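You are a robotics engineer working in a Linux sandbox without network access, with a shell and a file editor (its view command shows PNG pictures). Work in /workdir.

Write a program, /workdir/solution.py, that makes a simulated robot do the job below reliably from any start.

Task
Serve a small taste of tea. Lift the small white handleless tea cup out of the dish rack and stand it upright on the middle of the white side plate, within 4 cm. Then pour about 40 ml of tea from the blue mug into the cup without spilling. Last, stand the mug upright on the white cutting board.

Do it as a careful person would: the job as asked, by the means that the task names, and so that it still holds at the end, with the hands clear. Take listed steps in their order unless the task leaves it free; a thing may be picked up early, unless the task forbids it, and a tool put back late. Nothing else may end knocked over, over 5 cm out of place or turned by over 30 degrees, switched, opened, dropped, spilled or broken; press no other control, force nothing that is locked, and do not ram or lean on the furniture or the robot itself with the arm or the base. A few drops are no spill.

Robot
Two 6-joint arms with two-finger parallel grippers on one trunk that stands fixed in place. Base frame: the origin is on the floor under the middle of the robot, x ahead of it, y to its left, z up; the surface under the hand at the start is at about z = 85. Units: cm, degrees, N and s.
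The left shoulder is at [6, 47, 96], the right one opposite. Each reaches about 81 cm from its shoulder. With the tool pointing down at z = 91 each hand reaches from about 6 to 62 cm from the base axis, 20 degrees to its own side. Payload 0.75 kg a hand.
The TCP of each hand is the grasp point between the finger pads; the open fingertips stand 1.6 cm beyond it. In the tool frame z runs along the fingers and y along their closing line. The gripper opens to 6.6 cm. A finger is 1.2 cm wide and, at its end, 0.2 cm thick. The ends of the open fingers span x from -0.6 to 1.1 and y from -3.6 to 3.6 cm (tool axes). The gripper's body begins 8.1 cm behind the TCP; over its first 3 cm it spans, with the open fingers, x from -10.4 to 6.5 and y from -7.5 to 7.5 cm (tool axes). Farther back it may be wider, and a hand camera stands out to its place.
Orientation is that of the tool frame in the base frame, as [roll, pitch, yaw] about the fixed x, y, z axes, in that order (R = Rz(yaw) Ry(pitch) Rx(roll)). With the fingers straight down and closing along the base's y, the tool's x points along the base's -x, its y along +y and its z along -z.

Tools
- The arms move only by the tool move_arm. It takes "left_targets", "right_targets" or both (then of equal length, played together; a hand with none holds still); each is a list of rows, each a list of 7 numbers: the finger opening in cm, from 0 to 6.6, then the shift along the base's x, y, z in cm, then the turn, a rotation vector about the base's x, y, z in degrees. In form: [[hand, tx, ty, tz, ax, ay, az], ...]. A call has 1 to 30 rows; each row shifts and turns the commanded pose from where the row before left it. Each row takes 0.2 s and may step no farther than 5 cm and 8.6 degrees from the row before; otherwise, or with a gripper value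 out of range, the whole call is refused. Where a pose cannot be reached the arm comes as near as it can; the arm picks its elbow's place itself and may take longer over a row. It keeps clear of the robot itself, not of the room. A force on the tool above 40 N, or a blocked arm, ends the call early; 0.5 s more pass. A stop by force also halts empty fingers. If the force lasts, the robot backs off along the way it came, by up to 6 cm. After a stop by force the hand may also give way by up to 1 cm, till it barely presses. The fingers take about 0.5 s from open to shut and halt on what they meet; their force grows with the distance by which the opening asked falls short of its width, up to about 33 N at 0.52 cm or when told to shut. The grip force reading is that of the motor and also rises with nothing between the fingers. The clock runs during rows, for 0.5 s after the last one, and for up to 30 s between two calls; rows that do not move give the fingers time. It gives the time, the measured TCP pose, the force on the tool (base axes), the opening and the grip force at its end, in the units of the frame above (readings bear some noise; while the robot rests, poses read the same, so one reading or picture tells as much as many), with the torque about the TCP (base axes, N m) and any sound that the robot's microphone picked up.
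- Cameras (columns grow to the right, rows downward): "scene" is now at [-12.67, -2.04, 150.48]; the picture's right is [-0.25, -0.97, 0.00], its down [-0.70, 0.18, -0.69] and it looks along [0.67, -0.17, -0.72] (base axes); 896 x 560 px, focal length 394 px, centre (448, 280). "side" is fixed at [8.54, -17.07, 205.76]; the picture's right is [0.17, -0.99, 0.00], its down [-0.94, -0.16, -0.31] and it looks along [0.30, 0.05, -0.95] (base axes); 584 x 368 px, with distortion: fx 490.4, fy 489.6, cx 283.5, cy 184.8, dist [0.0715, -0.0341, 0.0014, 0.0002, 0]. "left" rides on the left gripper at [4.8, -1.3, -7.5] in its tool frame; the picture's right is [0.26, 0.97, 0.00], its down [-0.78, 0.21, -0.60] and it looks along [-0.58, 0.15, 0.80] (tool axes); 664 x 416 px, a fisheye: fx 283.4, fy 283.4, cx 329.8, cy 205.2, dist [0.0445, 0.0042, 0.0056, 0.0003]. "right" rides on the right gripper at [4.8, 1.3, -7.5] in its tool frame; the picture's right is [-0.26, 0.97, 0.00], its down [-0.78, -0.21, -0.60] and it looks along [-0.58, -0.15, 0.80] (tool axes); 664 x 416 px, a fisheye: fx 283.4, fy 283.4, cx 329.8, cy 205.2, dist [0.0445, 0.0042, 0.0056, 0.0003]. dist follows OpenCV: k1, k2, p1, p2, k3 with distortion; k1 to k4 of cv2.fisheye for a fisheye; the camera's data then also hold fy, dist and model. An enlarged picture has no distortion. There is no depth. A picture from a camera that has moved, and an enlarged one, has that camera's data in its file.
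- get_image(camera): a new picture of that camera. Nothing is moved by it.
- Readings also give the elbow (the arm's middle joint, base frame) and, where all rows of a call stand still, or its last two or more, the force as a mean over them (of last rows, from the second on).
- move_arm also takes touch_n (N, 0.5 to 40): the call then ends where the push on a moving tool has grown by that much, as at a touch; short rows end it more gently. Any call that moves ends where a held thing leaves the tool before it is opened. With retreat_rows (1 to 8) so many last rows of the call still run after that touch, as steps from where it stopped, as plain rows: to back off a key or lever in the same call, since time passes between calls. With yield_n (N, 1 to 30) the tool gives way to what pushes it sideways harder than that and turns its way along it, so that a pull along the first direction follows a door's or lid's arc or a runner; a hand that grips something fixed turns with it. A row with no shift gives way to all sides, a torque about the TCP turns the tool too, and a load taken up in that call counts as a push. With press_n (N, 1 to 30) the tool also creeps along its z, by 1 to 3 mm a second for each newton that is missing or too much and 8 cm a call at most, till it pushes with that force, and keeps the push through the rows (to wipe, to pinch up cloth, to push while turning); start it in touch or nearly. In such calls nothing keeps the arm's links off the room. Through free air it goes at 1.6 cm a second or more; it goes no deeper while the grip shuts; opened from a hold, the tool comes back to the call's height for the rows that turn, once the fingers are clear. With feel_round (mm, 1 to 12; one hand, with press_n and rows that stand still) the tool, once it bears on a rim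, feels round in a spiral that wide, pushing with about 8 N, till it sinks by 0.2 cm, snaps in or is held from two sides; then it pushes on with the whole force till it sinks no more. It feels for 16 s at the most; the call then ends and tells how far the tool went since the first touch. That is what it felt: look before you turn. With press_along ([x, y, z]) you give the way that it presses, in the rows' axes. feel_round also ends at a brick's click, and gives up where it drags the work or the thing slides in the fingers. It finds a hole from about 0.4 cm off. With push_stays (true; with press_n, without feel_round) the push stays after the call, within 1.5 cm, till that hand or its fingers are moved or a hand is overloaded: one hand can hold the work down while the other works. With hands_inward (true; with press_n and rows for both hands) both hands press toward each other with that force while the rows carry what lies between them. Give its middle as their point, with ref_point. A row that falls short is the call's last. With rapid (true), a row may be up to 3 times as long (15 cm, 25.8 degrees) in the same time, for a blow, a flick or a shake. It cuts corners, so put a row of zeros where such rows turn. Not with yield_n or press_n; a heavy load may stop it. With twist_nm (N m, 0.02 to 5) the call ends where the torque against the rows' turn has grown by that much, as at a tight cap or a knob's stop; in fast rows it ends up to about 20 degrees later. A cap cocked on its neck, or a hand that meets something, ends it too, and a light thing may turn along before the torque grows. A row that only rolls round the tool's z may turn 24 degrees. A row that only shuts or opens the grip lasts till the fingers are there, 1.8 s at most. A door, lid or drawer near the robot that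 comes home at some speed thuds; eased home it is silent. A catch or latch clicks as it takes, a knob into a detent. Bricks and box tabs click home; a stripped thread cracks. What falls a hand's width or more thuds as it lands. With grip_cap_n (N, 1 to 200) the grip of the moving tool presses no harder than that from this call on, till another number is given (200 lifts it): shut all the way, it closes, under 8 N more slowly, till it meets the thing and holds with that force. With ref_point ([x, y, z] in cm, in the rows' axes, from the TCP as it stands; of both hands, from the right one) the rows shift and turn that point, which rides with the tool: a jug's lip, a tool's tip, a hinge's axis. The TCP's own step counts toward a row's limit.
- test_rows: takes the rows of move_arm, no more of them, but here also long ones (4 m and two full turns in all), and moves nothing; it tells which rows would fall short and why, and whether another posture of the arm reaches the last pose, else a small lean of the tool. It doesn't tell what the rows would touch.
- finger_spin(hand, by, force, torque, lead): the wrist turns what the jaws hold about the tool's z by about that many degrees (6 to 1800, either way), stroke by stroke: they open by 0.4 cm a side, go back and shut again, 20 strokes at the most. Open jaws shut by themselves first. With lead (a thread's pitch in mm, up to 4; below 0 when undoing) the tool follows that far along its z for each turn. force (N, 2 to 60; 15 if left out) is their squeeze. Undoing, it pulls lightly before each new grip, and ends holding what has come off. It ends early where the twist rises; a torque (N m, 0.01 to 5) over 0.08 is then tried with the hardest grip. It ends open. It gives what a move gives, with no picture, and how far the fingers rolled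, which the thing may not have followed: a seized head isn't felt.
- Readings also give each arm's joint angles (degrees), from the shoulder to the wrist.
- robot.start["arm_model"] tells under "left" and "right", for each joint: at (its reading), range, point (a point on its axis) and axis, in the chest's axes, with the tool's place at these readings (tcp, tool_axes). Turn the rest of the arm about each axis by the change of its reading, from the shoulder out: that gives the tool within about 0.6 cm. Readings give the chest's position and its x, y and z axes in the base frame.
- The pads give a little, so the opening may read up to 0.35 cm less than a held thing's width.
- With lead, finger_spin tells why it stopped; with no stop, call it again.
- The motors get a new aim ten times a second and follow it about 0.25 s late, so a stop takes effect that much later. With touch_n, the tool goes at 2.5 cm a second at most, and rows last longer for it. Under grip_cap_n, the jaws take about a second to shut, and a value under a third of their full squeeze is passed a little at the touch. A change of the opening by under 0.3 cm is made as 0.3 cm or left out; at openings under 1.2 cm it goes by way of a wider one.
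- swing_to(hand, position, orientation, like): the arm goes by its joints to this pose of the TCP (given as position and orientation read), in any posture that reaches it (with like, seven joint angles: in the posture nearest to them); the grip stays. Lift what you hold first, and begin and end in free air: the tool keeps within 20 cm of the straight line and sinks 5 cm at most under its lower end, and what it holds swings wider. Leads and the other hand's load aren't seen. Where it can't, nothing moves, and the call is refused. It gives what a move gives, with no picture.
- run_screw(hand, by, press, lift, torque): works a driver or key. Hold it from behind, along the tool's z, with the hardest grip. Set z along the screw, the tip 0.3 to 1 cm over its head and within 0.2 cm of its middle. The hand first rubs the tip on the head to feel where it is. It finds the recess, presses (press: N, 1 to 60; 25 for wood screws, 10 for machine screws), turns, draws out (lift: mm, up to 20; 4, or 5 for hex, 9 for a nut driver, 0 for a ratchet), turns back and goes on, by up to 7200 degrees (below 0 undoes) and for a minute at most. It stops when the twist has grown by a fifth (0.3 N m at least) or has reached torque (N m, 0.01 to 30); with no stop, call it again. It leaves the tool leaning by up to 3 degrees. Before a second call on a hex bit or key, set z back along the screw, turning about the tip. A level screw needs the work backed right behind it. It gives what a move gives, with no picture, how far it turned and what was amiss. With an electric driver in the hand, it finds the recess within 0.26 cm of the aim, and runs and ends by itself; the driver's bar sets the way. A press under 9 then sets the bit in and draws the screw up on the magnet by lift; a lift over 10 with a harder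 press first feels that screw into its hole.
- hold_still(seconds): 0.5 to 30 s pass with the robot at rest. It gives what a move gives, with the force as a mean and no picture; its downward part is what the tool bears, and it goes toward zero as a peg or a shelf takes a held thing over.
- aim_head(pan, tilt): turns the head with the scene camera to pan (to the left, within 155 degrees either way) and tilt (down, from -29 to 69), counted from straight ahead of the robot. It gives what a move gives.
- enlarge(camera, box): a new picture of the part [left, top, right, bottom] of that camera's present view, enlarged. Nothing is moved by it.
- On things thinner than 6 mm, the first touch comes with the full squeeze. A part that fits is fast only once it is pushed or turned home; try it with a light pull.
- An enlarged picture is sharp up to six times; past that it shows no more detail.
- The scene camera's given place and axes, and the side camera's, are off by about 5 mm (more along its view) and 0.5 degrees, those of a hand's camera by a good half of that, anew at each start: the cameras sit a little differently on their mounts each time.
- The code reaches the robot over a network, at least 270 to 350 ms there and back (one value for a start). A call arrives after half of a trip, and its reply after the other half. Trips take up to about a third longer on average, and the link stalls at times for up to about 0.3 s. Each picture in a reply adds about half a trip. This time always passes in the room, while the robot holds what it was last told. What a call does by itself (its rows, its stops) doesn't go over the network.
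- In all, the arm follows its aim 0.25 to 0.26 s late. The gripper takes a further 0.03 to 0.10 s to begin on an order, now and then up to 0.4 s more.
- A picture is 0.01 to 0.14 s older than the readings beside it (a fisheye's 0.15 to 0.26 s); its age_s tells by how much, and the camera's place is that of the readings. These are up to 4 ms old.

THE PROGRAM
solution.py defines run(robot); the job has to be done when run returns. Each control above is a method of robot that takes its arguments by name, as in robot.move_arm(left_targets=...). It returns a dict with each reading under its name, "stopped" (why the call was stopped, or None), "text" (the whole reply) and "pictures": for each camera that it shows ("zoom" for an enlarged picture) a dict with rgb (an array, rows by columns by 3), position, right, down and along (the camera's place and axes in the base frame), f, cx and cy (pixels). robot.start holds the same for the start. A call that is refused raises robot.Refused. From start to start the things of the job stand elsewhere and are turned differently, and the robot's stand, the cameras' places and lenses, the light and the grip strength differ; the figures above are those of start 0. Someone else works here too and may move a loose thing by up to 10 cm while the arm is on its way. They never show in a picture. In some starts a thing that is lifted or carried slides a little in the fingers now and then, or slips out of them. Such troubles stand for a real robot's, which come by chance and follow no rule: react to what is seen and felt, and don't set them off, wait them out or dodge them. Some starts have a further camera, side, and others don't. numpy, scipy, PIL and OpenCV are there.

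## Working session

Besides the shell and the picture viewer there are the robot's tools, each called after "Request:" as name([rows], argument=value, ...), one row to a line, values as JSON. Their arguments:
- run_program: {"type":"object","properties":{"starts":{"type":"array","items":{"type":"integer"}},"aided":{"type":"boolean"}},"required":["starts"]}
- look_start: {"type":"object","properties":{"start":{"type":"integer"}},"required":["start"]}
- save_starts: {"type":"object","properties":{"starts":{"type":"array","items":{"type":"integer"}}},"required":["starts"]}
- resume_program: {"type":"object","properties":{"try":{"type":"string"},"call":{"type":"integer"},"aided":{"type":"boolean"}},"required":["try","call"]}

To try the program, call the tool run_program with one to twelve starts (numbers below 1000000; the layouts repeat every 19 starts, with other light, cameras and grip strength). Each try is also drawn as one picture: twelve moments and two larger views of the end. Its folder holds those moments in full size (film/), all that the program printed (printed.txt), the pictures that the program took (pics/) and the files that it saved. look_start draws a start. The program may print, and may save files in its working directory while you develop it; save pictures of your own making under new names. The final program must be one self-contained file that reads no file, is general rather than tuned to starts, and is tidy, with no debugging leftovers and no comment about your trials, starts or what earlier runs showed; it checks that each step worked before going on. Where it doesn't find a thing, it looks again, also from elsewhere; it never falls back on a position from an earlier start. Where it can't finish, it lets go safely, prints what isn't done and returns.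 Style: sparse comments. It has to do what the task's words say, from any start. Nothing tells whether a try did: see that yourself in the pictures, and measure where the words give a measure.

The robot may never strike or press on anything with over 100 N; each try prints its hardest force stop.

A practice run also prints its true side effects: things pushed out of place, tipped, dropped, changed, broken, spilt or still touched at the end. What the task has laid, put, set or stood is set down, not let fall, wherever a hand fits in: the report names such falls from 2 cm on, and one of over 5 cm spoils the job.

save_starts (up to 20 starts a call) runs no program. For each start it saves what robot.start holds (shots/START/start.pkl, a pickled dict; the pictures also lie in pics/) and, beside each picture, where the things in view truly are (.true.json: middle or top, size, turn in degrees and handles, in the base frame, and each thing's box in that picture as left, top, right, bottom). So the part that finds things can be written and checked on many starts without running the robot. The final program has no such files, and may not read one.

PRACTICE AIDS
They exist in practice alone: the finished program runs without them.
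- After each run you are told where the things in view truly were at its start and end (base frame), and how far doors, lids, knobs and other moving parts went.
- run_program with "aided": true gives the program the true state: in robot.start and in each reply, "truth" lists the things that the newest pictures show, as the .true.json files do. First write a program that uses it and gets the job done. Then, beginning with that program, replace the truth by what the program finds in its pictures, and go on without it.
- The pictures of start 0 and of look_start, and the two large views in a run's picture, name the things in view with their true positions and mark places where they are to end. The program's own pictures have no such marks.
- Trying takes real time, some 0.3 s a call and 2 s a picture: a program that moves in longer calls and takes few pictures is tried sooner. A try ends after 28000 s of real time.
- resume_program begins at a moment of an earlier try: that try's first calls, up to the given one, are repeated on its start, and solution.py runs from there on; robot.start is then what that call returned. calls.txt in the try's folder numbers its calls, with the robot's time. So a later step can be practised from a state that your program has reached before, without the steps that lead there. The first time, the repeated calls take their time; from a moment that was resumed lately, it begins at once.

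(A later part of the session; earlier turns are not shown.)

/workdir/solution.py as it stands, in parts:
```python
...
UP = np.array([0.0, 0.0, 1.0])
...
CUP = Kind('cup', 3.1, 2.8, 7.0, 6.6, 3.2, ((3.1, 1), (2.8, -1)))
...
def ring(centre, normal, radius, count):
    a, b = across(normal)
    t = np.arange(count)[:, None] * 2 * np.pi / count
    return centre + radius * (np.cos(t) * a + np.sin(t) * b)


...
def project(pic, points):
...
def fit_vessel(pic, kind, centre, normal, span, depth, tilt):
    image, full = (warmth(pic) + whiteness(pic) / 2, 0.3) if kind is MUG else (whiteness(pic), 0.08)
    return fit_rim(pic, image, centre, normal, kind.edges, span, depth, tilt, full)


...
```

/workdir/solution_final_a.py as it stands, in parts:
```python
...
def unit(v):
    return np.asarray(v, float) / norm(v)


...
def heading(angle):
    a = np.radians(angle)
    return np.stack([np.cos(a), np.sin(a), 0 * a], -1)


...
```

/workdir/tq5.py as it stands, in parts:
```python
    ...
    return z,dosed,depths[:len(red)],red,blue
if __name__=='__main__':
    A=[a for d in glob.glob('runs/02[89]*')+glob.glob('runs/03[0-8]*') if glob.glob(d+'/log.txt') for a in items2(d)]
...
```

Request:
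run_program(starts=[1033,1034,1035,1036,1037,1038,1039,1040,1041,1042,1043,1044])

```text
start 1033: the program ran to its end; ended at 315 s after 157 calls; force stops 0; side effects: none; picture: runs/046_start1033/film.png
truly, at the start (base frame, cm): small tea cup middle [58.0, -2.8, 93.2], turned -90.0 degrees; side plate top [37.8, 17.5, 85.6], turned -84.0 degrees; mug middle [42.9, -14.4, 89.7], turned 36.0 degrees; board top [40.8, -34.4, 86.1], turned -174.0 degrees; beaded rice bowl middle [62.1, -11.3, 123.6], turned -60.0 degrees; plastic board middle [40.8, -34.4, 85.5], turned -174.0 degrees; beaded rice bowl middle [60.3, -12.8, 92.8], turned -90.0 degrees; dish rack middle [63.0, 0.8, 106.0], turned -90.0 degrees; side plate middle [37.8, 17.5, 86.0], turned -84.0 degrees
truly, at the end (base frame, cm): small tea cup middle [58.5, -2.4, 93.2], turned -84.0 degrees; side plate top [37.8, 17.5, 85.6], turned -84.0 degrees; mug middle [42.9, -14.4, 89.7], turned 36.0 degrees; board top [40.8, -34.4, 86.1], turned -174.0 degrees; plastic board middle [40.8, -34.4, 85.5], turned -174.0 degrees; side plate middle [37.8, 17.5, 86.0], turned -84.0 degrees
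truly, parts that move: rice cooker heat dial turns from 210 (shut) to 0 (open) degrees: 210 at the start, 210 to 210 on the way, 210 at the end
Setback: the cup is not where it was
Setback: the cup is not where it was
Setback: the cup is not where it was
Setback: the cup is not where it was
Setback: the cup is not where it was
Setback: the cup is not where it was
Setback: the cup is not where it was
Setback: the cup is not where it was
Setback: the cup is not where it was
Setback: the cup is not where it was
Setback: the cup is not where it was
Setback: the cup is not where it was
Setback: the cup is not where it was
Setback: the cup is not where it was
Setback: the cup is not where it was
Setback: the cup is not where it was
Setback: the cup is not where it was
Setback: the fingers missed the wall of the cup
Not done: the cup on the middle of the plate, the tea in the cup, the mug on the board

start 1034: the program ran to its end; ended at 381 s after 237 calls; force stops 0; side effects: none; picture: runs/046_start1034/film.png
truly, at the start (base frame, cm): small tea cup middle [58.0, -2.8, 93.2], turned -90.0 degrees; side plate top [34.7, 23.2, 85.6], turned 101.0 degrees; mug middle [38.7, -3.8, 89.7], turned -122.0 degrees; board top [47.4, -39.8, 86.1], turned 88.0 degrees; beaded rice bowl middle [62.1, -11.3, 123.6], turned -60.0 degrees; side plate middle [34.7, 23.2, 86.0], turned 101.0 degrees; dish rack middle [63.0, 0.8, 106.0], turned -90.0 degrees; beaded rice bowl middle [60.3, -12.8, 92.8], turned -90.0 degrees; cream soup bowl middle [60.2, 6.5, 97.8], turned -90.0 degrees; cream soup bowl middle [60.2, 6.4, 96.4], turned -90.0 degrees; cream soup bowl middle [60.2, 6.5, 95.1], turned -90.0 degrees; cream soup bowl middle [60.3, 6.5, 93.7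], turned -90.0 degrees; plastic board middle [47.4, -39.8, 85.5], turned 88.0 degrees; cream soup bowl middle [60.3, 6.5, 92.4], turned -90.0 degrees
truly, at the end (base frame, cm): small tea cup middle [33.9, 23.8, 89.1], turned -53.0 degrees; side plate top [34.7, 23.2, 85.6], turned 101.0 degrees; mug middle [47.4, -42.5, 90.8], turned -95.0 degrees; board top [47.4, -39.8, 86.1], turned 88.0 degrees; plastic board middle [47.4, -39.8, 85.5], turned 88.0 degrees; side plate middle [34.7, 23.2, 86.0], turned 101.0 degrees
truly, parts that move: rice cooker heat dial turns from 210 (shut) to 0 (open) degrees: 210 at the start, 210 to 210 on the way, 210 at the end; left store cupboard door turns from 0 (shut) to 108 (open) degrees: 0 at the start, 0 to 0 on the way, 0 at the end
Done: about 44 ml in the cup.

start 1035: the program ran to its end; ended at 344 s after 201 calls; force stops 0; side effects: none; picture: runs/046_start1035/film.png
truly, at the start (base frame, cm): small tea cup middle [58.0, -2.8, 93.2], turned -90.0 degrees; side plate top [38.8, 16.0, 85.6], turned 11.0 degrees; mug middle [40.8, -16.1, 89.7], turned -166.0 degrees; board top [39.5, -40.9, 86.1], turned 33.0 degrees; beaded rice bowl middle [62.1, -11.3, 123.6], turned -60.0 degrees; dish rack middle [63.0, 0.8, 106.0], turned -90.0 degrees; beaded rice bowl middle [60.3, -12.8, 92.8], turned -90.0 degrees; plastic board middle [39.5, -40.9, 85.5], turned 33.0 degrees; cream soup bowl middle [60.2, 6.5, 97.8], turned -90.0 degrees; side plate middle [38.8, 16.0, 86.0], turned 11.0 degrees
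truly, at the end (base frame, cm): small tea cup middle [38.1, 14.3, 89.1], turned -43.0 degrees; side plate top [38.8, 16.0, 85.6], turned 11.0 degrees; mug middle [38.6, -39.4, 90.8], turned 124.0 degrees; board top [39.5, -40.9, 86.1], turned 33.0 degrees; plastic board middle [39.5, -40.9, 85.5], turned 33.0 degrees; side plate middle [38.8, 16.0, 86.0], turned 11.0 degrees; scrubbing brush middle [63.0, -52.7, 89.2], turned -90.0 degrees
truly, parts that move: rice cooker heat dial turns from 210 (shut) to 0 (open) degrees: 210 at the start, 210 to 210 on the way, 210 at the end; left store cupboard door turns from 0 (shut) to 108 (open) degrees: 0 at the start, 0 to 0 on the way, 0 at the end
Done: about 38 ml in the cup.

start 1036: the program ran to its end; ended at 388 s after 232 calls; force stops 0; side effects: none; picture: runs/046_start1036/film.png
truly, at the start (base frame, cm): small tea cup middle [58.0, -2.8, 93.2], turned -90.0 degrees; side plate top [36.8, 13.7, 85.6], turned -179.0 degrees; mug middle [45.3, -9.8, 89.7], turned 76.0 degrees; board top [41.8, -41.4, 86.1], turned -114.0 degrees; beaded rice bowl middle [62.1, -11.3, 123.6], turned -60.0 degrees; dish rack middle [63.0, 0.8, 106.0], turned -90.0 degrees; beaded rice bowl middle [60.3, -12.8, 92.8], turned -90.0 degrees; plastic board middle [41.8, -41.4, 85.5], turned -114.0 degrees; cream soup bowl middle [60.2, 6.5, 97.8], turned -90.0 degrees; cream soup bowl middle [60.2, 6.4, 96.4], turned -90.0 degrees; cream soup bowl middle [60.2, 6.5, 95.1], turned -90.0 degrees
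truly, at the end (base frame, cm): small tea cup middle [35.9, 13.5, 89.1], turned -34.0 degrees; side plate top [36.8, 13.7, 85.6], turned -179.0 degrees; mug middle [43.2, -41.4, 90.8], turned 4.0 degrees; board top [41.8, -41.4, 86.1], turned -114.0 degrees; plastic board middle [41.8, -41.4, 85.5], turned -114.0 degrees; scrubbing brush middle [63.0, -52.7, 89.2], turned -90.0 degrees
truly, parts that move: rice cooker heat dial turns from 210 (shut) to 0 (open) degrees: 210 at the start, 210 to 210 on the way, 210 at the end; left store cupboard door turns from 0 (shut) to 108 (open) degrees: 0 at the start, 0 to 0 on the way, 0 at the end
Done: about 38 ml in the cup.

start 1037: the program ran to its end; ended at 514 s after 325 calls; force stops 0; side effects: none; picture: runs/046_start1037/film.png
truly, at the start (base frame, cm): small tea cup middle [58.0, -2.8, 93.2], turned -90.0 degrees; side plate top [37.2, 24.9, 85.6], turned 154.0 degrees; mug middle [34.2, 2.6, 89.7], turned 149.0 degrees; board top [34.7, -33.7, 86.1], turned 86.0 degrees; side plate middle [37.2, 24.9, 86.0], turned 154.0 degrees; beaded rice bowl middle [62.1, -11.3, 123.6], turned -60.0 degrees; dish rack middle [63.0, 0.7, 106.0], turned -90.0 degrees; cream soup bowl middle [60.2, 6.5, 97.8], turned -90.0 degrees; cream soup bowl middle [60.2, 6.4, 96.4], turned -90.0 degrees; plastic board middle [34.7, -33.7, 85.5], turned 86.0 degrees; cream soup bowl middle [60.2, 6.5, 95.1], turned -90.0 degrees; cream soup bowl middle [60.3, 6.5, 93.7], turned -90.0 degrees; beaded rice bowl middle [60.3, -12.8, 92.8], turned -90.0 degrees; cream soup bowl middle [60.3, 6.5, 92.4], turned -90.0 degrees
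truly, at the end (base frame, cm): small tea cup middle [35.9, 24.0, 89.1], turned -39.0 degrees; side plate top [37.2, 24.9, 85.6], turned 154.0 degrees; mug middle [35.7, -34.6, 90.8], turned -81.0 degrees; board top [34.7, -33.7, 86.1], turned 86.0 degrees; plastic board middle [34.7, -33.7, 85.5], turned 86.0 degrees; side plate middle [37.2, 24.9, 86.0], turned 154.0 degrees
truly, parts that move: rice cooker heat dial turns from 210 (shut) to 0 (open) degrees: 210 at the start, 210 to 210 on the way, 210 at the end; left store cupboard door turns from 0 (shut) to 108 (open) degrees: 0 at the start, 0 to 0 on the way, 0 at the end
Setback: no way to carry the cup
Setback: no way to carry the cup
Done: about 40 ml in the cup.

start 1038: the program ran to its end; ended at 338 s after 195 calls; force stops 0; side effects: none; picture: runs/046_start1038/film.png
truly, at the start (base frame, cm): small tea cup middle [58.0, -2.8, 93.2], turned -90.0 degrees; side plate top [40.4, 10.7, 85.6], turned -89.0 degrees; mug middle [36.5, -7.6, 89.7], turned 73.0 degrees; board top [36.0, -38.7, 86.1], turned 101.0 degrees; beaded rice bowl middle [62.1, -11.3, 123.6], turned -60.0 degrees; plastic board middle [36.0, -38.7, 85.5], turned 101.0 degrees; beaded rice bowl middle [60.3, -12.8, 92.8], turned -90.0 degrees; dish rack middle [63.0, 0.8, 106.0], turned -90.0 degrees
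truly, at the end (base frame, cm): small tea cup middle [38.7, 10.2, 89.1], turned -66.0 degrees; side plate top [40.4, 10.7, 85.6], turned -89.0 degrees; mug middle [36.6, -39.6, 90.8], turned -40.0 degrees; board top [36.0, -38.7, 86.1], turned 101.0 degrees; plastic board middle [36.0, -38.7, 85.5], turned 101.0 degrees; scrubbing brush middle [63.0, -52.7, 89.2], turned -90.0 degrees
truly, parts that move: rice cooker heat dial turns from 210 (shut) to 0 (open) degrees: 210 at the start, 210 to 210 on the way, 210 at the end; left store cupboard door turns from 0 (shut) to 108 (open) degrees: 0 at the start, 0 to 0 on the way, 0 at the end
Done: about 38 ml in the cup.

start 1039: the program ran to its end; ended at 476 s after 290 calls; force stops 0; side effects: none; picture: runs/046_start1039/film.png
truly, at the start (base frame, cm): small tea cup middle [58.0, -2.8, 93.2], turned -90.0 degrees; side plate top [38.9, 18.8, 85.6], turned -81.0 degrees; mug middle [36.0, -6.5, 89.7], turned 142.0 degrees; board top [38.4, -33.8, 86.1], turned 175.0 degrees; beaded rice bowl middle [62.1, -11.3, 123.6], turned -60.0 degrees; plastic board middle [38.4, -33.8, 85.5], turned 175.0 degrees; beaded rice bowl middle [60.3, -12.8, 92.8], turned -90.0 degrees; dish rack middle [63.0, 0.8, 106.0], turned -90.0 degrees; side plate middle [38.9, 18.8, 86.0], turned -81.0 degrees; cream soup bowl middle [60.2, 6.5, 97.8], turned -90.0 degrees; cream soup bowl middle [60.2, 6.4, 96.4], turned -90.0 degrees
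truly, at the end (base frame, cm): small tea cup middle [38.3, 18.5, 89.1], turned -42.0 degrees; side plate top [38.9, 18.8, 85.6], turned -81.0 degrees; mug middle [38.6, -34.9, 90.8], turned -86.0 degrees; board top [38.4, -33.8, 86.1], turned 175.0 degrees; plastic board middle [38.4, -33.8, 85.5], turned 175.0 degrees; side plate middle [38.9, 18.8, 86.0], turned -81.0 degrees; scrubbing brush middle [63.0, -52.7, 89.2], turned -90.0 degrees
truly, parts that move: rice cooker heat dial turns from 210 (shut) to 0 (open) degrees: 210 at the start, 210 to 210 on the way, 210 at the end; left store cupboard door turns from 0 (shut) to 108 (open) degrees: 0 at the start, 0 to 0 on the way, 0 at the end
Setback: the mug has slid in the fingers
Setback: the mug has slid in the fingers
Done: about 38 ml in the cup.

start 1040: the program ran to its end; ended at 416 s after 259 calls; force stops 0; side effects: none; picture: runs/046_start1040/film.png
truly, at the start (base frame, cm): small tea cup middle [58.0, -7.8, 93.2], turned -90.0 degrees; side plate top [37.2, 18.1, 85.6], turned -109.0 degrees; mug middle [31.5, -18.2, 89.7], turned 151.0 degrees; board top [40.7, -46.9, 86.1], turned -40.0 degrees; beaded rice bowl middle [62.1, -16.3, 123.6], turned -60.0 degrees; dish rack middle [63.0, -4.2, 106.0], turned -90.0 degrees; beaded rice bowl middle [60.3, -17.8, 92.8], turned -90.0 degrees; plastic board middle [40.7, -46.9, 85.5], turned -40.0 degrees; side plate middle [37.2, 18.1, 86.0], turned -109.0 degrees; cream soup bowl middle [60.2, 1.5, 97.8], turned -90.0 degrees; cream soup bowl middle [60.2, 1.4, 96.4], turned -90.0 degrees
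truly, at the end (base frame, cm): small tea cup middle [37.6, 18.9, 89.1], turned -28.0 degrees; side plate top [37.2, 18.1, 85.6], turned -109.0 degrees; mug middle [38.8, -49.3, 90.8], turned -120.0 degrees; board top [40.7, -46.9, 86.1], turned -40.0 degrees; plastic board middle [40.7, -46.9, 85.5], turned -40.0 degrees; side plate middle [37.2, 18.1, 86.0], turned -109.0 degrees
truly, parts that move: rice cooker heat dial turns from 210 (shut) to 0 (open) degrees: 210 at the start, 210 to 210 on the way, 210 at the end; left store cupboard door turns from 0 (shut) to 108 (open) degrees: 0 at the start, 0 to 0 on the way, 0 at the end
Done: about 42 ml in the cup.

start 1041: the program ran to its end; ended at 429 s after 249 calls; force stops 0; side effects: none; picture: runs/046_start1041/film.png
truly, at the start (base frame, cm): small tea cup middle [58.0, 2.2, 93.2], turned -90.0 degrees; side plate top [36.7, 22.1, 85.6], turned 9.0 degrees; mug middle [39.5, -6.3, 89.7], turned 179.0 degrees; board top [39.8, -36.2, 86.1], turned 37.0 degrees; side plate middle [36.7, 22.1, 86.0], turned 9.0 degrees; beaded rice bowl middle [62.1, -6.3, 123.6], turned -60.0 degrees; dish rack middle [63.0, 5.8, 106.0], turned -90.0 degrees; cream soup bowl middle [60.2, 11.5, 97.8], turned -90.0 degrees; cream soup bowl middle [60.2, 11.4, 96.4], turned -90.0 degrees; cream soup bowl middle [60.2, 11.5, 95.1], turned -90.0 degrees; cream soup bowl middle [60.3, 11.5, 93.7], turned -90.0 degrees; cream soup bowl middle [60.3, 11.5, 92.4], turned -90.0 degrees; plastic board middle [39.8, -36.2, 85.5], turned 37.0 degrees; beaded rice bowl middle [60.3, -7.8, 92.8], turned -90.0 degrees
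truly, at the end (base frame, cm): small tea cup middle [35.7, 22.3, 89.1], turned -93.0 degrees; side plate top [36.7, 22.1, 85.6], turned 9.0 degrees; mug middle [40.0, -38.1, 90.8], turned -87.0 degrees; board top [39.8, -36.2, 86.1], turned 37.0 degrees; plastic board middle [39.8, -36.2, 85.5], turned 37.0 degrees; side plate middle [36.7, 22.1, 86.0], turned 9.0 degrees; scrubbing brush middle [63.0, -47.7, 89.2], turned -90.0 degrees
truly, parts that move: rice cooker heat dial turns from 210 (shut) to 0 (open) degrees: 210 at the start, 210 to 210 on the way, 210 at the end; left store cupboard door turns from 0 (shut) to 108 (open) degrees: 0 at the start, 0 to 0 on the way, 0 at the end
Done: about 41 ml in the cup.

start 1042: the program ran to its end; ended at 313 s after 186 calls; force stops 0; side effects: none; picture: runs/046_start1042/film.png
truly, at the start (base frame, cm): small tea cup middle [58.0, -2.8, 93.2], turned -90.0 degrees; side plate top [36.2, 11.1, 85.6], turned -3.0 degrees; mug middle [33.0, -6.9, 89.7], turned 178.0 degrees; board top [37.4, -34.0, 86.1], turned -4.0 degrees; beaded rice bowl middle [62.1, -11.3, 123.6], turned -60.0 degrees; plastic board middle [37.4, -34.0, 85.5], turned -4.0 degrees; beaded rice bowl middle [60.3, -12.8, 92.8], turned -90.0 degrees; dish rack middle [63.0, 0.8, 106.0], turned -90.0 degrees
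truly, at the end (base frame, cm): small tea cup middle [36.9, 10.4, 89.1], turned -47.0 degrees; side plate top [36.2, 11.1, 85.6], turned -3.0 degrees; mug middle [35.4, -32.4, 90.8], turned 127.0 degrees; board top [37.4, -34.0, 86.1], turned -4.0 degrees; plastic board middle [37.4, -34.0, 85.5], turned -4.0 degrees; scrubbing brush middle [63.0, -52.7, 89.2], turned -90.0 degrees
truly, parts that move: rice cooker heat dial turns from 210 (shut) to 0 (open) degrees: 210 at the start, 210 to 210 on the way, 210 at the end
Done: about 38 ml in the cup.

start 1043: the program ran to its end; ended at 448 s after 260 calls; force stops 0; side effects: none; picture: runs/046_start1043/film.png
truly, at the start (base frame, cm): small tea cup middle [58.0, -2.8, 93.2], turned -90.0 degrees; side plate top [39.0, 25.2, 85.6], turned 172.0 degrees; mug middle [39.5, -11.8, 89.7], turned 60.0 degrees; board top [40.1, -36.5, 86.1], turned -18.0 degrees; beaded rice bowl middle [62.1, -11.3, 123.6], turned -60.0 degrees; side plate middle [39.0, 25.2, 86.0], turned 172.0 degrees; plastic board middle [40.1, -36.5, 85.5], turned -18.0 degrees; dish rack middle [63.0, 0.8, 106.0], turned -90.0 degrees; cream soup bowl middle [60.2, 6.5, 97.8], turned -90.0 degrees; cream soup bowl middle [60.2, 6.4, 96.4], turned -90.0 degrees; cream soup bowl middle [60.2, 6.5, 95.1], turned -90.0 degrees; beaded rice bowl middle [60.3, -12.8, 92.8], turned -90.0 degrees; cream soup bowl middle [60.3, 6.5, 93.7], turned -90.0 degrees; cream soup bowl middle [60.3, 6.5, 92.4], turned -90.0 degrees
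truly, at the end (base frame, cm): small tea cup middle [37.9, 26.6, 89.1], turned -47.0 degrees; side plate top [39.0, 25.2, 85.6], turned 172.0 degrees; mug middle [40.6, -34.9, 90.8], turned 52.0 degrees; board top [40.1, -36.5, 86.1], turned -18.0 degrees; plastic board middle [40.1, -36.5, 85.5], turned -18.0 degrees; side plate middle [39.0, 25.2, 86.0], turned 172.0 degrees; scrubbing brush middle [63.0, -52.7, 89.2], turned -90.0 degrees
truly, parts that move: rice cooker heat dial turns from 210 (shut) to 0 (open) degrees: 210 at the start, 210 to 210 on the way, 210 at the end; left store cupboard door turns from 0 (shut) to 108 (open) degrees: 0 at the start, 0 to 0 on the way, 0 at the end
Done: about 40 ml in the cup.

start 1044: the program ran to its end; ended at 338 s after 206 calls; force stops 0; side effects: none; picture: runs/046_start1044/film.png
truly, at the start (base frame, cm): small tea cup middle [58.0, -2.8, 93.2], turned -90.0 degrees; side plate top [38.0, 14.0, 85.6], turned -168.0 degrees; mug middle [41.7, -6.7, 89.7], turned 56.0 degrees; board top [43.5, -39.4, 86.1], turned 76.0 degrees; beaded rice bowl middle [62.1, -11.3, 123.6], turned -60.0 degrees; dish rack middle [63.0, 0.7, 106.0], turned -90.0 degrees; beaded rice bowl middle [60.3, -12.8, 92.8], turned -90.0 degrees; side plate middle [38.0, 14.0, 86.0], turned -168.0 degrees; cream soup bowl middle [60.2, 6.5, 97.8], turned -90.0 degrees; cream soup bowl middle [60.2, 6.4, 96.4], turned -90.0 degrees
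truly, at the end (base frame, cm): small tea cup middle [37.6, 12.5, 89.1], turned -33.0 degrees; side plate top [38.0, 14.0, 85.6], turned -168.0 degrees; mug middle [44.4, -37.7, 90.8], turned 60.0 degrees; board top [43.5, -39.4, 86.1], turned 76.0 degrees; plastic board middle [43.5, -39.4, 85.5], turned 76.0 degrees
truly, parts that move: rice cooker heat dial turns from 210 (shut) to 0 (open) degrees: 210 at the start, 210 to 210 on the way, 210 at the end; left store cupboard door turns from 0 (shut) to 108 (open) degrees: 0 at the start, 0 to 0 on the way, 0 at the end
Done: about 41 ml in the cup.
```

```bash
cd /workdir && ls runs/046_start1033 runs/046_start1033/pics | head -80; sed -n 1,30p runs/046_start1033/calls.txt | cut -c1-200
```

```text
runs/046_start1033:
calls.txt
film
film.png
pics
printed.txt
solution.py

runs/046_start1033/pics:
000_left.json
000_left.png
000_right.json
000_right.png
000_scene.json
000_scene.png
000_side.json
000_side.png
005_scene.json
005_scene.png
006_zoom.json
006_zoom.png
007_zoom.json
007_zoom.png
008_zoom.json
008_zoom.png
011_right.json
011_right.png
016_scene.json
016_scene.png
017_zoom.json
017_zoom.png
018_zoom.json
018_zoom.png
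021_right.json
021_right.png
026_scene.json
026_scene.png
027_zoom.json
027_zoom.png
028_zoom.json
028_zoom.png
031_right.json
031_right.png
036_scene.json
036_scene.png
037_zoom.json
037_zoom.png
038_zoom.json
038_zoom.png
041_right.json
041_right.png
046_scene.json
046_scene.png
047_zoom.json
047_zoom.png
048_zoom.json
048_zoom.png
051_right.json
051_right.png
056_scene.json
056_scene.png
057_zoom.json
057_zoom.png
058_zoom.json
058_zoom.png
061_right.json
061_right.png
066_scene.json
066_scene.png
067_zoom.json
067_zoom.png
068_zoom.json
068_zoom.png
071_right.json
071_right.png
076_scene.json
076_scene.png
077_zoom.json
077_zoom.png
078_zoom.json
1 1.5 s move_arm
2 4.3 s move_arm
3 5.7 s aim_head
4 6.0 s get_image
5 6.6 s enlarge
6 7.2 s enlarge
7 7.7 s enlarge
8 13.0 s move_arm
9 13.3 s get_image
10 17.2 s move_arm
11 21.0 s move_arm
12 22.3 s aim_head
13 22.6 s get_image
14 23.2 s enlarge
15 23.8 s enlarge
16 29.1 s move_arm
17 29.4 s get_image
18 33.3 s move_arm
19 37.2 s move_arm
20 38.5 s aim_head
21 38.8 s get_image
22 39.4 s enlarge
23 40.0 s enlarge
24 45.4 s move_arm
25 45.7 s get_image
26 49.7 s move_arm
27 53.6 s move_arm
28 54.9 s aim_head
29 55.2 s get_image
30 55.8 s enlarge
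```

View /workdir/runs/046_start1033/film.png

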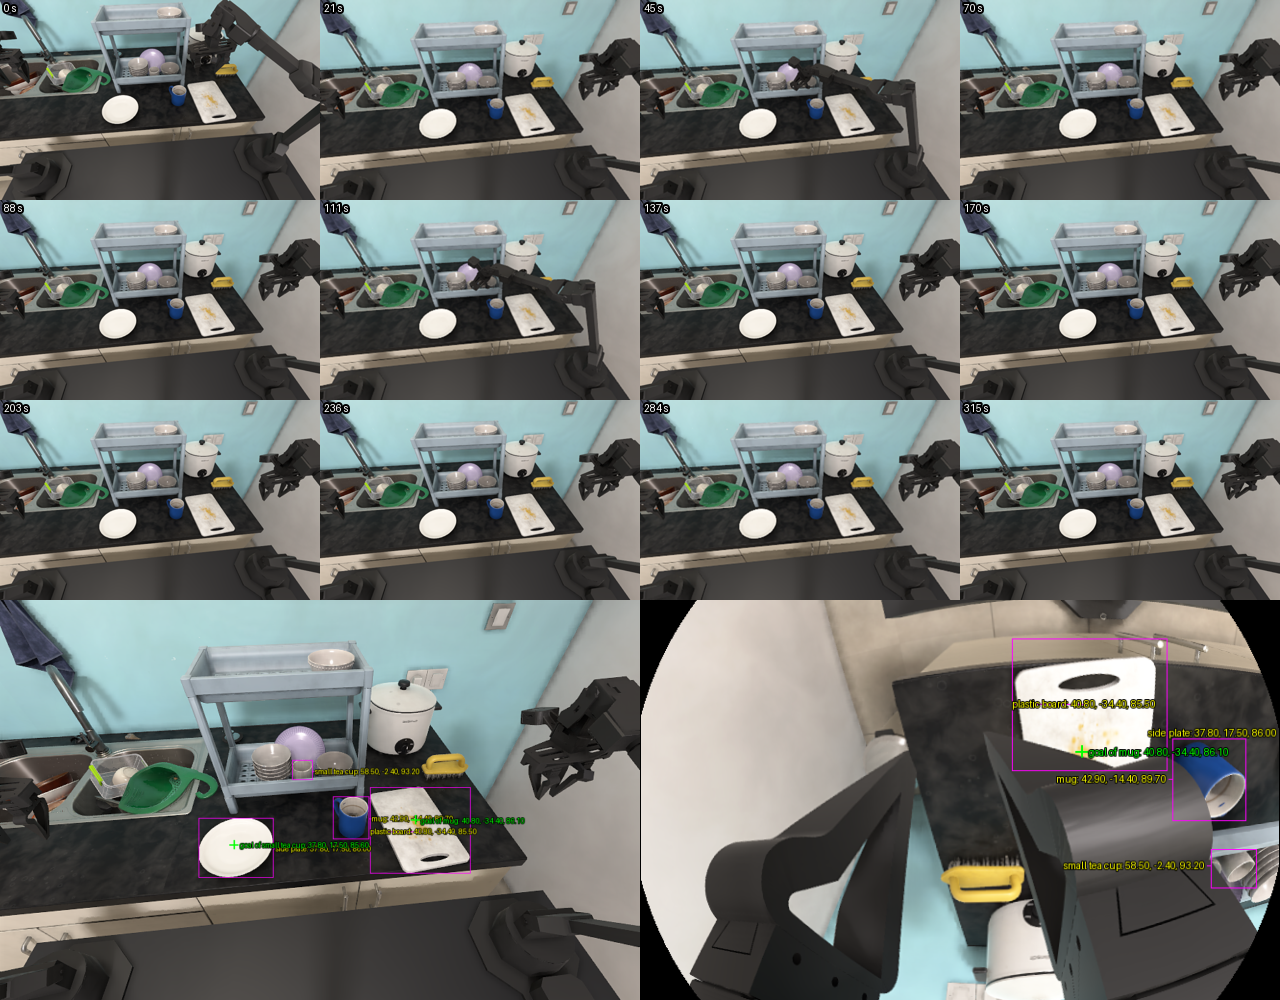

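```bash
cd /workdir && cat mont.py; cat lg.sh; cat build.py; python3 mont.py /tmp/m.png 2 664 runs/046_start1033/pics/011_right.png runs/046_start1033/pics/021_right.png runs/046_start1033/pics/008_zoom.png runs/046_start1033/pics/018_zoom.png; cat runs/046_start1033/pics/011_right.json; grep -n "def sight" -A16 src/e_job.py
```

```text
import sys
from PIL import Image, ImageDraw
# mont.py out cols width files...
out,cols,w=sys.argv[1],int(sys.argv[2]),int(sys.argv[3]); fs=sys.argv[4:]
ims=[Image.open(f).convert('RGB') for f in fs]
ims=[i.resize((w,int(i.height*w/i.width)),Image.LANCZOS) for i in ims]
rows=[ims[i:i+cols] for i in range(0,len(ims),cols)]
W=Image.new('RGB',(w*cols,sum(max(i.height for i in r) for r in rows)))
y=0;k=0
for r in rows:
    for j,i in enumerate(r):
        W.paste(i,(j*w,y)); ImageDraw.Draw(W).text((j*w+3,y+3),'/'.join(fs[k].split('/')[-3:]).replace('/pics',''),fill=(255,255,0)); k+=1
    y+=max(i.height for i in r)
W.save(out)
#!/bin/bash
# compact view of a try's log
grep -E "DOSE|SETBACK|STOP|held|touched|STEP| gap [0-9.]+ \[|TRUE${2:+|$2}" runs/$1/log.txt | sed -E "s/ +/ /g; s/\[ /[/g; s/held \[([^]]*)\] \[([^ ]+ [^ ]+) [^]]*\] \[([^]]*)\] ([0-9.]+) depth/held \1 |\2| q \3 g \4 d/; s/[(),']//g; s/STEP the //" | cut -c1-150
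import sys,glob
src=''.join(open(f).read() for f in sorted(glob.glob('/workdir/src/[a-e]_*.py')))
if len(sys.argv)>1 and sys.argv[1]=='final':
    src=''.join(l for l in src.splitlines(True) if not l.rstrip().endswith('#D'))
else:
    src+='''
np.set_printoptions(precision=2,suppress=True,linewidth=200)
def log(*a):
    with open('log.txt','a') as f: print(*a,file=f)
Kind.__repr__=lambda s:s.name
Grip.__repr__=lambda s:f'{s.kind.name}({s.out},{s.flip},{s.lean:.0f},{s.depth:.1f})'
Place.__repr__=lambda s:f'{s.at}@{s.yaw:.0f}'
def truth(job,tag):
    if job.robot.start.get('truth'):
        T=job.robot.get_image(camera='scene')['truth']
        log('   TRUE',tag,[(t['name'][-4:],t['centre'],t['yaw'],t['tilt'],t['foot_top_z'][0]) for t in T if t['name'] in('small tea cup','mug')])
'''
    if len(sys.argv)>1: src+=open(sys.argv[1]).read()
open('/workdir/solution.py','w').write(src)
{"position": [45.48, -10.55, 103.46], "right": [-0.5054, 0.8459, 0.1707], "down": [0.2714, -0.0319, 0.962], "along": [0.8191, 0.5325, -0.2134], "f": 283.4, "cx": 329.8, "cy": 205.2, "fy": 283.4, "dist": [0.0445, 0.0042, 0.0056, 0.0003], "model": "fisheye", "age_s": 0.232}112:    def sight(self, arm, kind, tolerance):
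113-        """Find the vessel with the hand's camera and correct the arm's frame by it."""
114-        place = self.world[kind.name]
115-        rim, normal, quality = fit_vessel(arm.picture(), kind, place.at + arm.offset, UP, tolerance + 0.4, 2, 5)
116-        log('   sight', kind.name, rim - place.at, normal * 57.3, round(quality, 2)) #D
117-        if quality < 0.5 or angle_between(normal, UP) > 18:
118-            raise Setback(f'the {kind.name} is not where it was')
119-        rim = arm.position + align(normal, UP) @ (rim - arm.position)
120-        before, arm.offset = arm.offset, rim - place.at
121-        log('   offset', arm.offset) #D
122-        if apart(before, arm.offset) > tolerance:
123-            arm.offset = (before + arm.offset) / 2
124-            raise Setback(f'the {kind.name} has shifted')
125-        return shifted_by(place, arm.offset)
126-
127-    def check_held(self, arm):
128-        """See that the vessel is still in the fingers; where its rim shows, note any slide and give the fit."""
```

View /tmp/m.png

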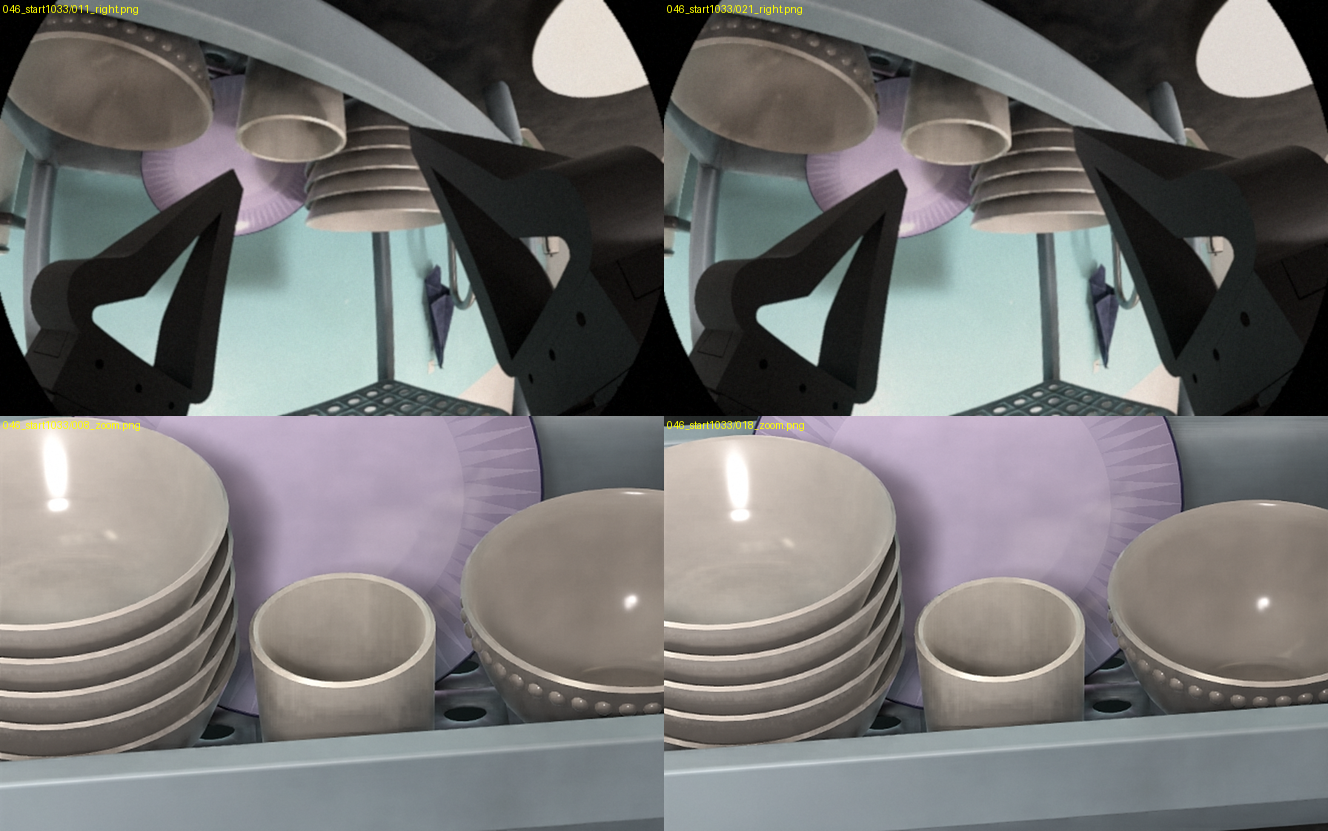

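```bash
cd /workdir && cat > dbg1033.py <<'E'
import json,glob,sys,numpy as np,cv2
from PIL import Image
from solution import *
np.set_printoptions(precision=2,suppress=True,linewidth=200)
def load(f):
    d=json.load(open(f.replace('.png','.json'))); d['rgb']=np.array(Image.open(f).convert('RGB'))
    for k in('position','right','down','along'): d[k]=np.array(d[k],float)
    return d
if __name__=='__main__':
    R='runs/046_start1033/pics/'
    z=load(R+'008_zoom.png')
    g=np.array([58,-2.8,96.7])
    rim,n,q=fit_vessel(z,CUP,g,UP,2.5,.3,1); eye=z['position']; at=eye+(rim-eye)*(96.7-eye[2])/(rim[2]-eye[2]); print(rim,at,q)
    for i,f in enumerate(sorted(glob.glob(R+'*_right.png'))[1:]):
        p=load(f)
        r,n,q=fit_vessel(p,CUP,at,UP,4.0,2,5)
        print(f[-13:],p['position'],r-at,n*57.3,round(q,2))
        if i<2:
            im=cv2.resize(p['rgb'],None,fx=3,fy=3,interpolation=cv2.INTER_CUBIC)
            for c,nn,col in((r,n,(0,255,0)),(at,UP,(255,0,0))):
                for rad in(3.1,2.8):
                    for u in project(p,ring(c,nn,rad,60)): cv2.circle(im,(int(u[0]*3+1),int(u[1]*3+1)),1,col,-1)
            Image.fromarray(im[100:800,500:1400]).save(f'/tmp/o{i}.png')
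E
python3 dbg1033.py; python3 mont.py /tmp/m.png 2 700 /tmp/o0.png /tmp/o1.png
```

```text
[58.14 -3.35 94.78] [55.72 -3.27 96.7 ] 0.9625
011_right.png [ 45.48 -10.55 103.46] [-0.13  0.92  3.02] [-0.31 -0.52 57.3 ] 0.26
021_right.png [ 45.43 -10.64 103.28] [-0.06  1.04  2.95] [-2.33 -0.9  57.25] 0.23
031_right.png [ 45.67 -10.65 103.39] [1.48 2.56 2.17] [-0.82 -0.21 57.29] 0.29
041_right.png [ 45.84 -10.39 103.03] [-0.63  1.46  2.07] [ 0.42  3.63 57.18] 0.24
051_right.png [ 45.74 -10.66 103.25] [0.46 1.2  2.83] [-2.09 -0.94 57.25] 0.23
061_right.png [ 45.77 -10.61 103.35] [1.59 2.58 2.09] [-2.08  1.21 57.25] 0.28
071_right.png [ 45.54 -10.47 103.54] [0.1 1.1 3. ] [-0.7  -1.66 57.27] 0.23
081_right.png [ 45.71 -10.3  103.45] [-0.36  0.53  3.19] [-1.45  2.33 57.23] 0.22
090_right.png [ 45.73 -10.36 103.45] [1.08 2.56 2.22] [ 0.54 -0.54 57.29] 0.27
099_right.png [ 45.56 -10.61 103.5 ] [-0.72  0.05  3.53] [ 3.38  2.03 57.16] 0.33
108_right.png [ 45.81 -10.66 103.36] [0.6  1.32 2.85] [-3.5  -0.04 57.19] 0.26
117_right.png [ 45.53 -10.57 103.4 ] [0.02 1.06 2.99] [-1.63 -1.12 57.27] 0.23
126_right.png [ 45.82 -10.71 103.44] [-0.39 -0.05  3.32] [ 0.04  0.48 57.3 ] 0.25
135_right.png [ 45.63 -10.56 103.37] [0.38 1.29 2.85] [-2.63 -0.41 57.24] 0.2
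144_right.png [ 45.75 -10.74 103.54] [0.18 0.64 3.1 ] [-2.69  2.86 57.17] 0.23
153_right.png [ 45.75 -10.71 103.29] [1.49 2.57 2.16] [-1.37 -0.95 57.28] 0.27
162_right.png [ 45.79 -10.68 103.57] [-0.5   0.06  3.54] [ 3.48  1.88 57.16] 0.34
171_right.png [ 45.67 -10.62 103.72] [ 2.68 -0.6  -0.26] [ 4.76 -7.25 56.64] 0.66
```

View /tmp/m.png

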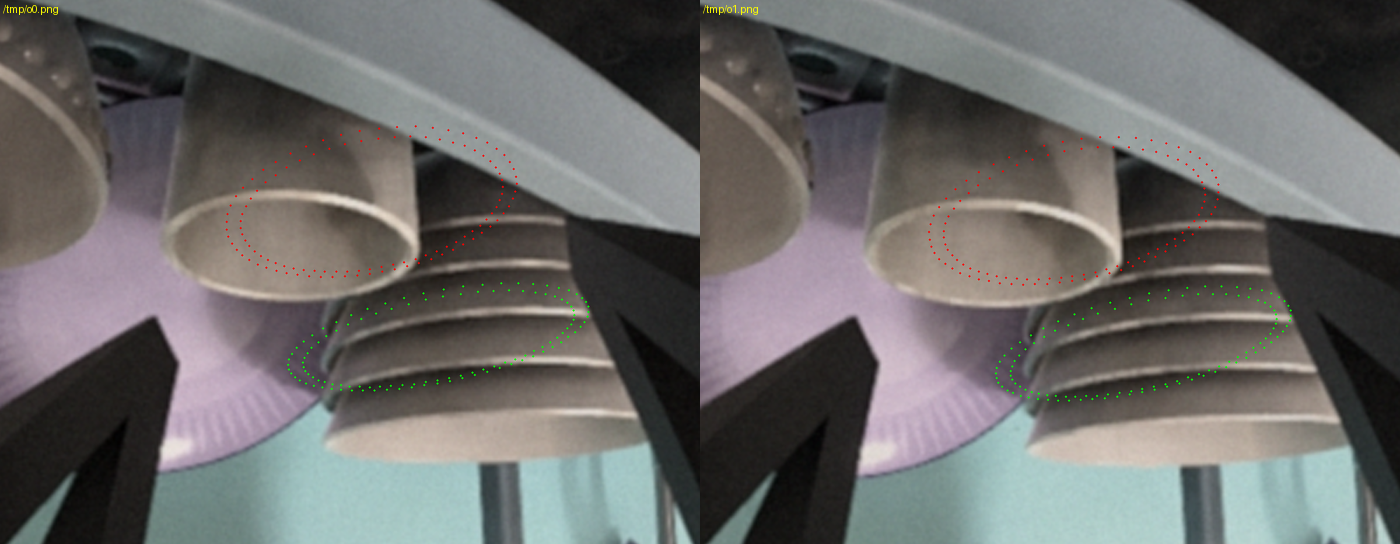

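```bash
cd /workdir && nproc; ls runs | awk -F_ '{print $1}' | uniq -c | tr '\n' ';'; echo; cat > mkset.py <<'E'
import glob,json,pickle,numpy as np
from dbg1033 import *
from multiprocessing import Pool
def one(d):
    for f in sorted(glob.glob(d+'/pics/*_right.png'))[1:2]:
        p=load(f)
        if abs(p['along'][2]+0.2)>0.25 or p['position'][0]<40: return None
        g=p['position']+[12.5,7.4,-6.8]
        best=None
        for dx in(-1.5,0,1.5):
            for n in [UP]+[unit(UP+.12*heading(a)) for a in range(0,360,90)]:
                r=fit_vessel(p,CUP,g+[dx,0,0],n,3,2,10)
                if best is None or r[2]>best[2]: best=r
        return f,best
if __name__=='__main__':
    ds=[d for d in sorted(glob.glob('runs/*')) if int(d.split('/')[1][:3])>=25]
    seen={}
    for d in ds: seen[d.split('start')[1]]=d
    with Pool(8) as P: out=[o for o in P.map(one,list(seen.values())) if o]
    pickle.dump(out,open('sightset.pkl','wb'))
    for f,(r,n,q) in out: print(f[5:18],r-load(f)['position'],n[:2]*57.3,round(q,2))
E
OMP_NUM_THREADS=1 OPENBLAS_NUM_THREADS=1 python3 mkset.py
```

```text
2
      1 002;      1 003;      1 004;      1 005;      3 006;      1 007;      1 008;      1 009;      1 010;      1 011;     12 012;      1 013;      1 014;      1 015;      1 016;      1 017;      1 018;      4 019;      2 020;      1 021;      6 022;     12 023;      6 024;      6 025;     10 026;      3 027;      8 028;     12 029;      1 030;      1 031;      4 032;     10 033;      1 034;     12 035;      1 036;     10 037;     12 038;      1 039;     12 045;     12 046;
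025_start0/pi [ 9.87  8.07 -6.79] [-0.65  1.14] 0.85
025_start11/p [11.85  5.79 -7.65] [ 5.44 -3.78] 0.75
028_start12/p [11.25  7.3  -7.07] [-0.52  1.39] 0.69
025_start15/p [12.06  5.86 -6.14] [1.52 0.37] 0.73
025_start20/p [ 9.44  7.18 -6.14] [-1.18 -0.21] 0.7
025_start7/pi [ 8.77  7.55 -6.54] [ 4.93 -6.47] 0.83
026_start101/ [10.25  6.86 -6.67] [-0.42  1.69] 0.8
028_start102/ [ 7.86  7.65 -6.04] [ 4.5  -7.05] 0.81
026_start103/ [ 9.18  6.42 -7.27] [ 3.51 -1.46] 0.91
026_start104/ [10.88  6.48 -7.24] [ 4.32 -3.22] 0.65
026_start105/ [11.39  6.26 -6.76] [ 3.09 -3.28] 0.85
026_start106/ [10.91  6.7  -7.71] [ 6.61 -3.37] 0.78
033_start107/ [12.14  7.67 -7.21] [0.13 1.91] 0.8
026_start108/ [11.04  7.04 -6.57] [ 1.45 -2.01] 0.78
026_start109/ [10.03  8.09 -6.22] [ 0.34 -3.35] 0.94
026_start110/ [12.12  6.26 -6.09] [1.8  0.45] 0.76
028_start125/ [10.86  4.65 -7.59] [ 5.74 -3.69] 0.74
033_start127/ [ 9.81  7.27 -6.21] [ 1.02 -1.93] 0.75
028_start131/ [10.32  7.33 -7.05] [1.07 1.08] 0.82
028_start132/ [ 8.62  7.13 -6.49] [ 2.33 -0.78] 0.8
028_start133/ [ 8.52  7.46 -6.9 ] [-0.82  0.8 ] 0.75
033_start152/ [10.59  7.7  -6.59] [-0.86  0.99] 0.9
029_start153/ [10.89  8.41 -6.2 ] [-1.57 -1.18] 0.71
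029_start154/ [10.    6.33 -7.63] [1.87 1.36] 0.9
029_start155/ [ 9.8   7.03 -7.16] [ 1.74 -1.27] 0.96
032_start156/ [ 9.5   7.37 -7.27] [1.61 1.01] 0.7
029_start157/ [11.21  6.78 -6.94] [-0.62  1.35] 0.68
029_start158/ [ 9.51  7.21 -6.97] [-0.53  1.7 ] 0.85
029_start160/ [11.16  5.69 -7.73] [ 3.62 -1.31] 0.84
033_start161/ [11.    7.5  -7.03] [ 4.79 -3.  ] 0.72
029_start162/ [10.69  5.77 -6.54] [ 3.3  -3.36] 0.85
035_start166/ [11.02  7.51 -5.9 ] [ 0.16 -3.59] 0.88
029_start167/ [12.11  7.21 -6.75] [1.91 0.17] 0.7
033_start172/ [ 9.79  7.62 -6.5 ] [-0.94 -0.73] 0.83
033_start173/ [11.51  5.72 -7.15] [2.01 1.48] 0.82
033_start174/ [10.66  7.53 -6.83] [ 2.1  -1.84] 0.84
033_start175/ [ 9.78  7.07 -7.58] [2.15 1.06] 0.85
035_start176/ [11.09  7.7  -6.74] [-0.46  2.13] 0.8
035_start177/ [10.98  7.73 -7.01] [-0.59  1.74] 0.77
035_start178/ [ 9.03  7.24 -6.45] [ 5.49 -6.79] 0.8
035_start179/ [10.16  5.89 -7.42] [ 3.49 -1.24] 0.87
035_start180/ [ 9.89  6.79 -6.74] [ 4.1  -3.42] 0.87
035_start182/ [ 9.92  5.79 -7.38] [ 6.05 -3.46] 0.85
035_start183/ [10.37  7.48 -7.07] [0.3  1.67] 0.85
035_start184/ [ 9.06  6.85 -6.62] [ 1.33 -2.24] 0.87
035_start185/ [10.09  7.18 -6.31] [-0.1  -3.52] 0.85
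035_start186/ [10.79  6.4  -5.82] [2.11 0.83] 0.68
037_start1000 [11.05  6.29 -7.27] [0.24 1.41] 0.83
037_start1001 [11.02  7.54 -6.15] [ 1.29 -2.09] 0.77
037_start1002 [ 9.32  6.68 -5.68] [ 0.38 -3.94] 0.92
037_start1003 [10.68  6.67 -5.44] [2.23 0.31] 0.69
037_start1004 [ 9.14  6.62 -5.96] [ 1.19 -4.25] 0.86
037_start1005 [10.83  7.04 -7.28] [0.89 1.05] 0.75
037_start1006 [ 9.61  6.78 -6.61] [ 2.53 -0.57] 0.84
037_start1007 [ 9.7   7.27 -6.89] [-0.32  1.12] 0.78
037_start1008 [10.12  7.81 -6.35] [-0.66 -0.19] 0.66
037_start1009 [ 8.53  8.32 -7.54] [2.03 1.08] 0.93
038_start1010 [10.37  6.8  -6.79] [ 2.08 -1.86] 0.87
038_start1011 [11.14  7.69 -7.39] [1.72 1.36] 0.85
045_start1012 [ 9.13  6.12 -6.41] [0.13 2.13] 0.83
038_start1013 [ 9.6   7.65 -7.05] [-0.43  2.03] 0.82
038_start1014 [10.79  6.27 -7.2 ] [ 4.49 -7.36] 0.69
038_start1015 [11.39  7.52 -7.25] [ 3.43 -1.01] 0.75
038_start1016 [ 9.26  6.12 -6.85] [ 4.14 -3.29] 0.8
038_start1017 [11.68  5.5  -6.87] [ 3.18 -3.53] 0.82
038_start1018 [10.84  6.26 -7.32] [ 5.79 -3.28] 0.82
038_start1019 [ 9.66  6.96 -6.87] [0.24 1.2 ] 0.85
038_start1020 [ 8.96  7.34 -6.68] [ 1.34 -2.37] 0.87
038_start1021 [10.48  6.65 -5.95] [ 0.14 -3.98] 0.72
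045_start1022 [ 9.35  7.49 -5.85] [2.38 0.37] 0.81
045_start1023 [ 9.93  6.72 -6.07] [ 1.2  -4.35] 0.78
045_start1024 [ 9.49  7.2  -7.05] [1.15 0.87] 0.89
045_start1025 [11.51  6.36 -7.32] [ 1.82 -0.59] 0.68
045_start1026 [11.05  7.87 -7.04] [-0.75  0.68] 0.79
045_start1027 [10.26  8.5  -6.38] [-1.12 -0.75] 0.86
045_start1028 [10.3   6.36 -7.43] [2.23 1.08] 0.88
045_start1029 [ 9.23  6.84 -6.64] [ 1.98 -1.29] 0.93
045_start1030 [11.17  6.23 -7.58] [1.5 1.5] 0.76
045_start1031 [ 9.94  7.24 -7.31] [-0.33  2.34] 0.84
045_start1032 [11.8   8.55 -6.59] [-0.08  1.73] 0.62
046_start1033 [12.87  6.53 -7.1 ] [ 5.58 -7.08] 0.72
046_start1034 [10.66  7.11 -7.06] [ 3.16 -1.81] 0.8
046_start1035 [10.09  5.96 -7.15] [ 3.86 -3.42] 0.69
046_start1036 [11.12  6.68 -6.72] [ 2.96 -3.16] 0.74
046_start1037 [11.94  5.86 -7.76] [ 5.65 -3.25] 0.84
046_start1038 [10.02  6.51 -6.41] [0.2  1.54] 0.78
046_start1039 [10.6   5.65 -6.33] [ 1.35 -2.3 ] 0.83
046_start1040 [ 9.55  8.48 -5.98] [-0.2  -3.68] 0.94
046_start1041 [11.43  7.96 -6.14] [ 1.95 -0.21] 0.65
046_start1042 [11.54  6.99 -6.28] [ 1.13 -4.56] 0.71
046_start1043 [11.43  6.68 -7.61] [1.21 1.36] 0.82
046_start1044 [11.17  6.56 -6.98] [ 2.65 -0.73] 0.79
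```

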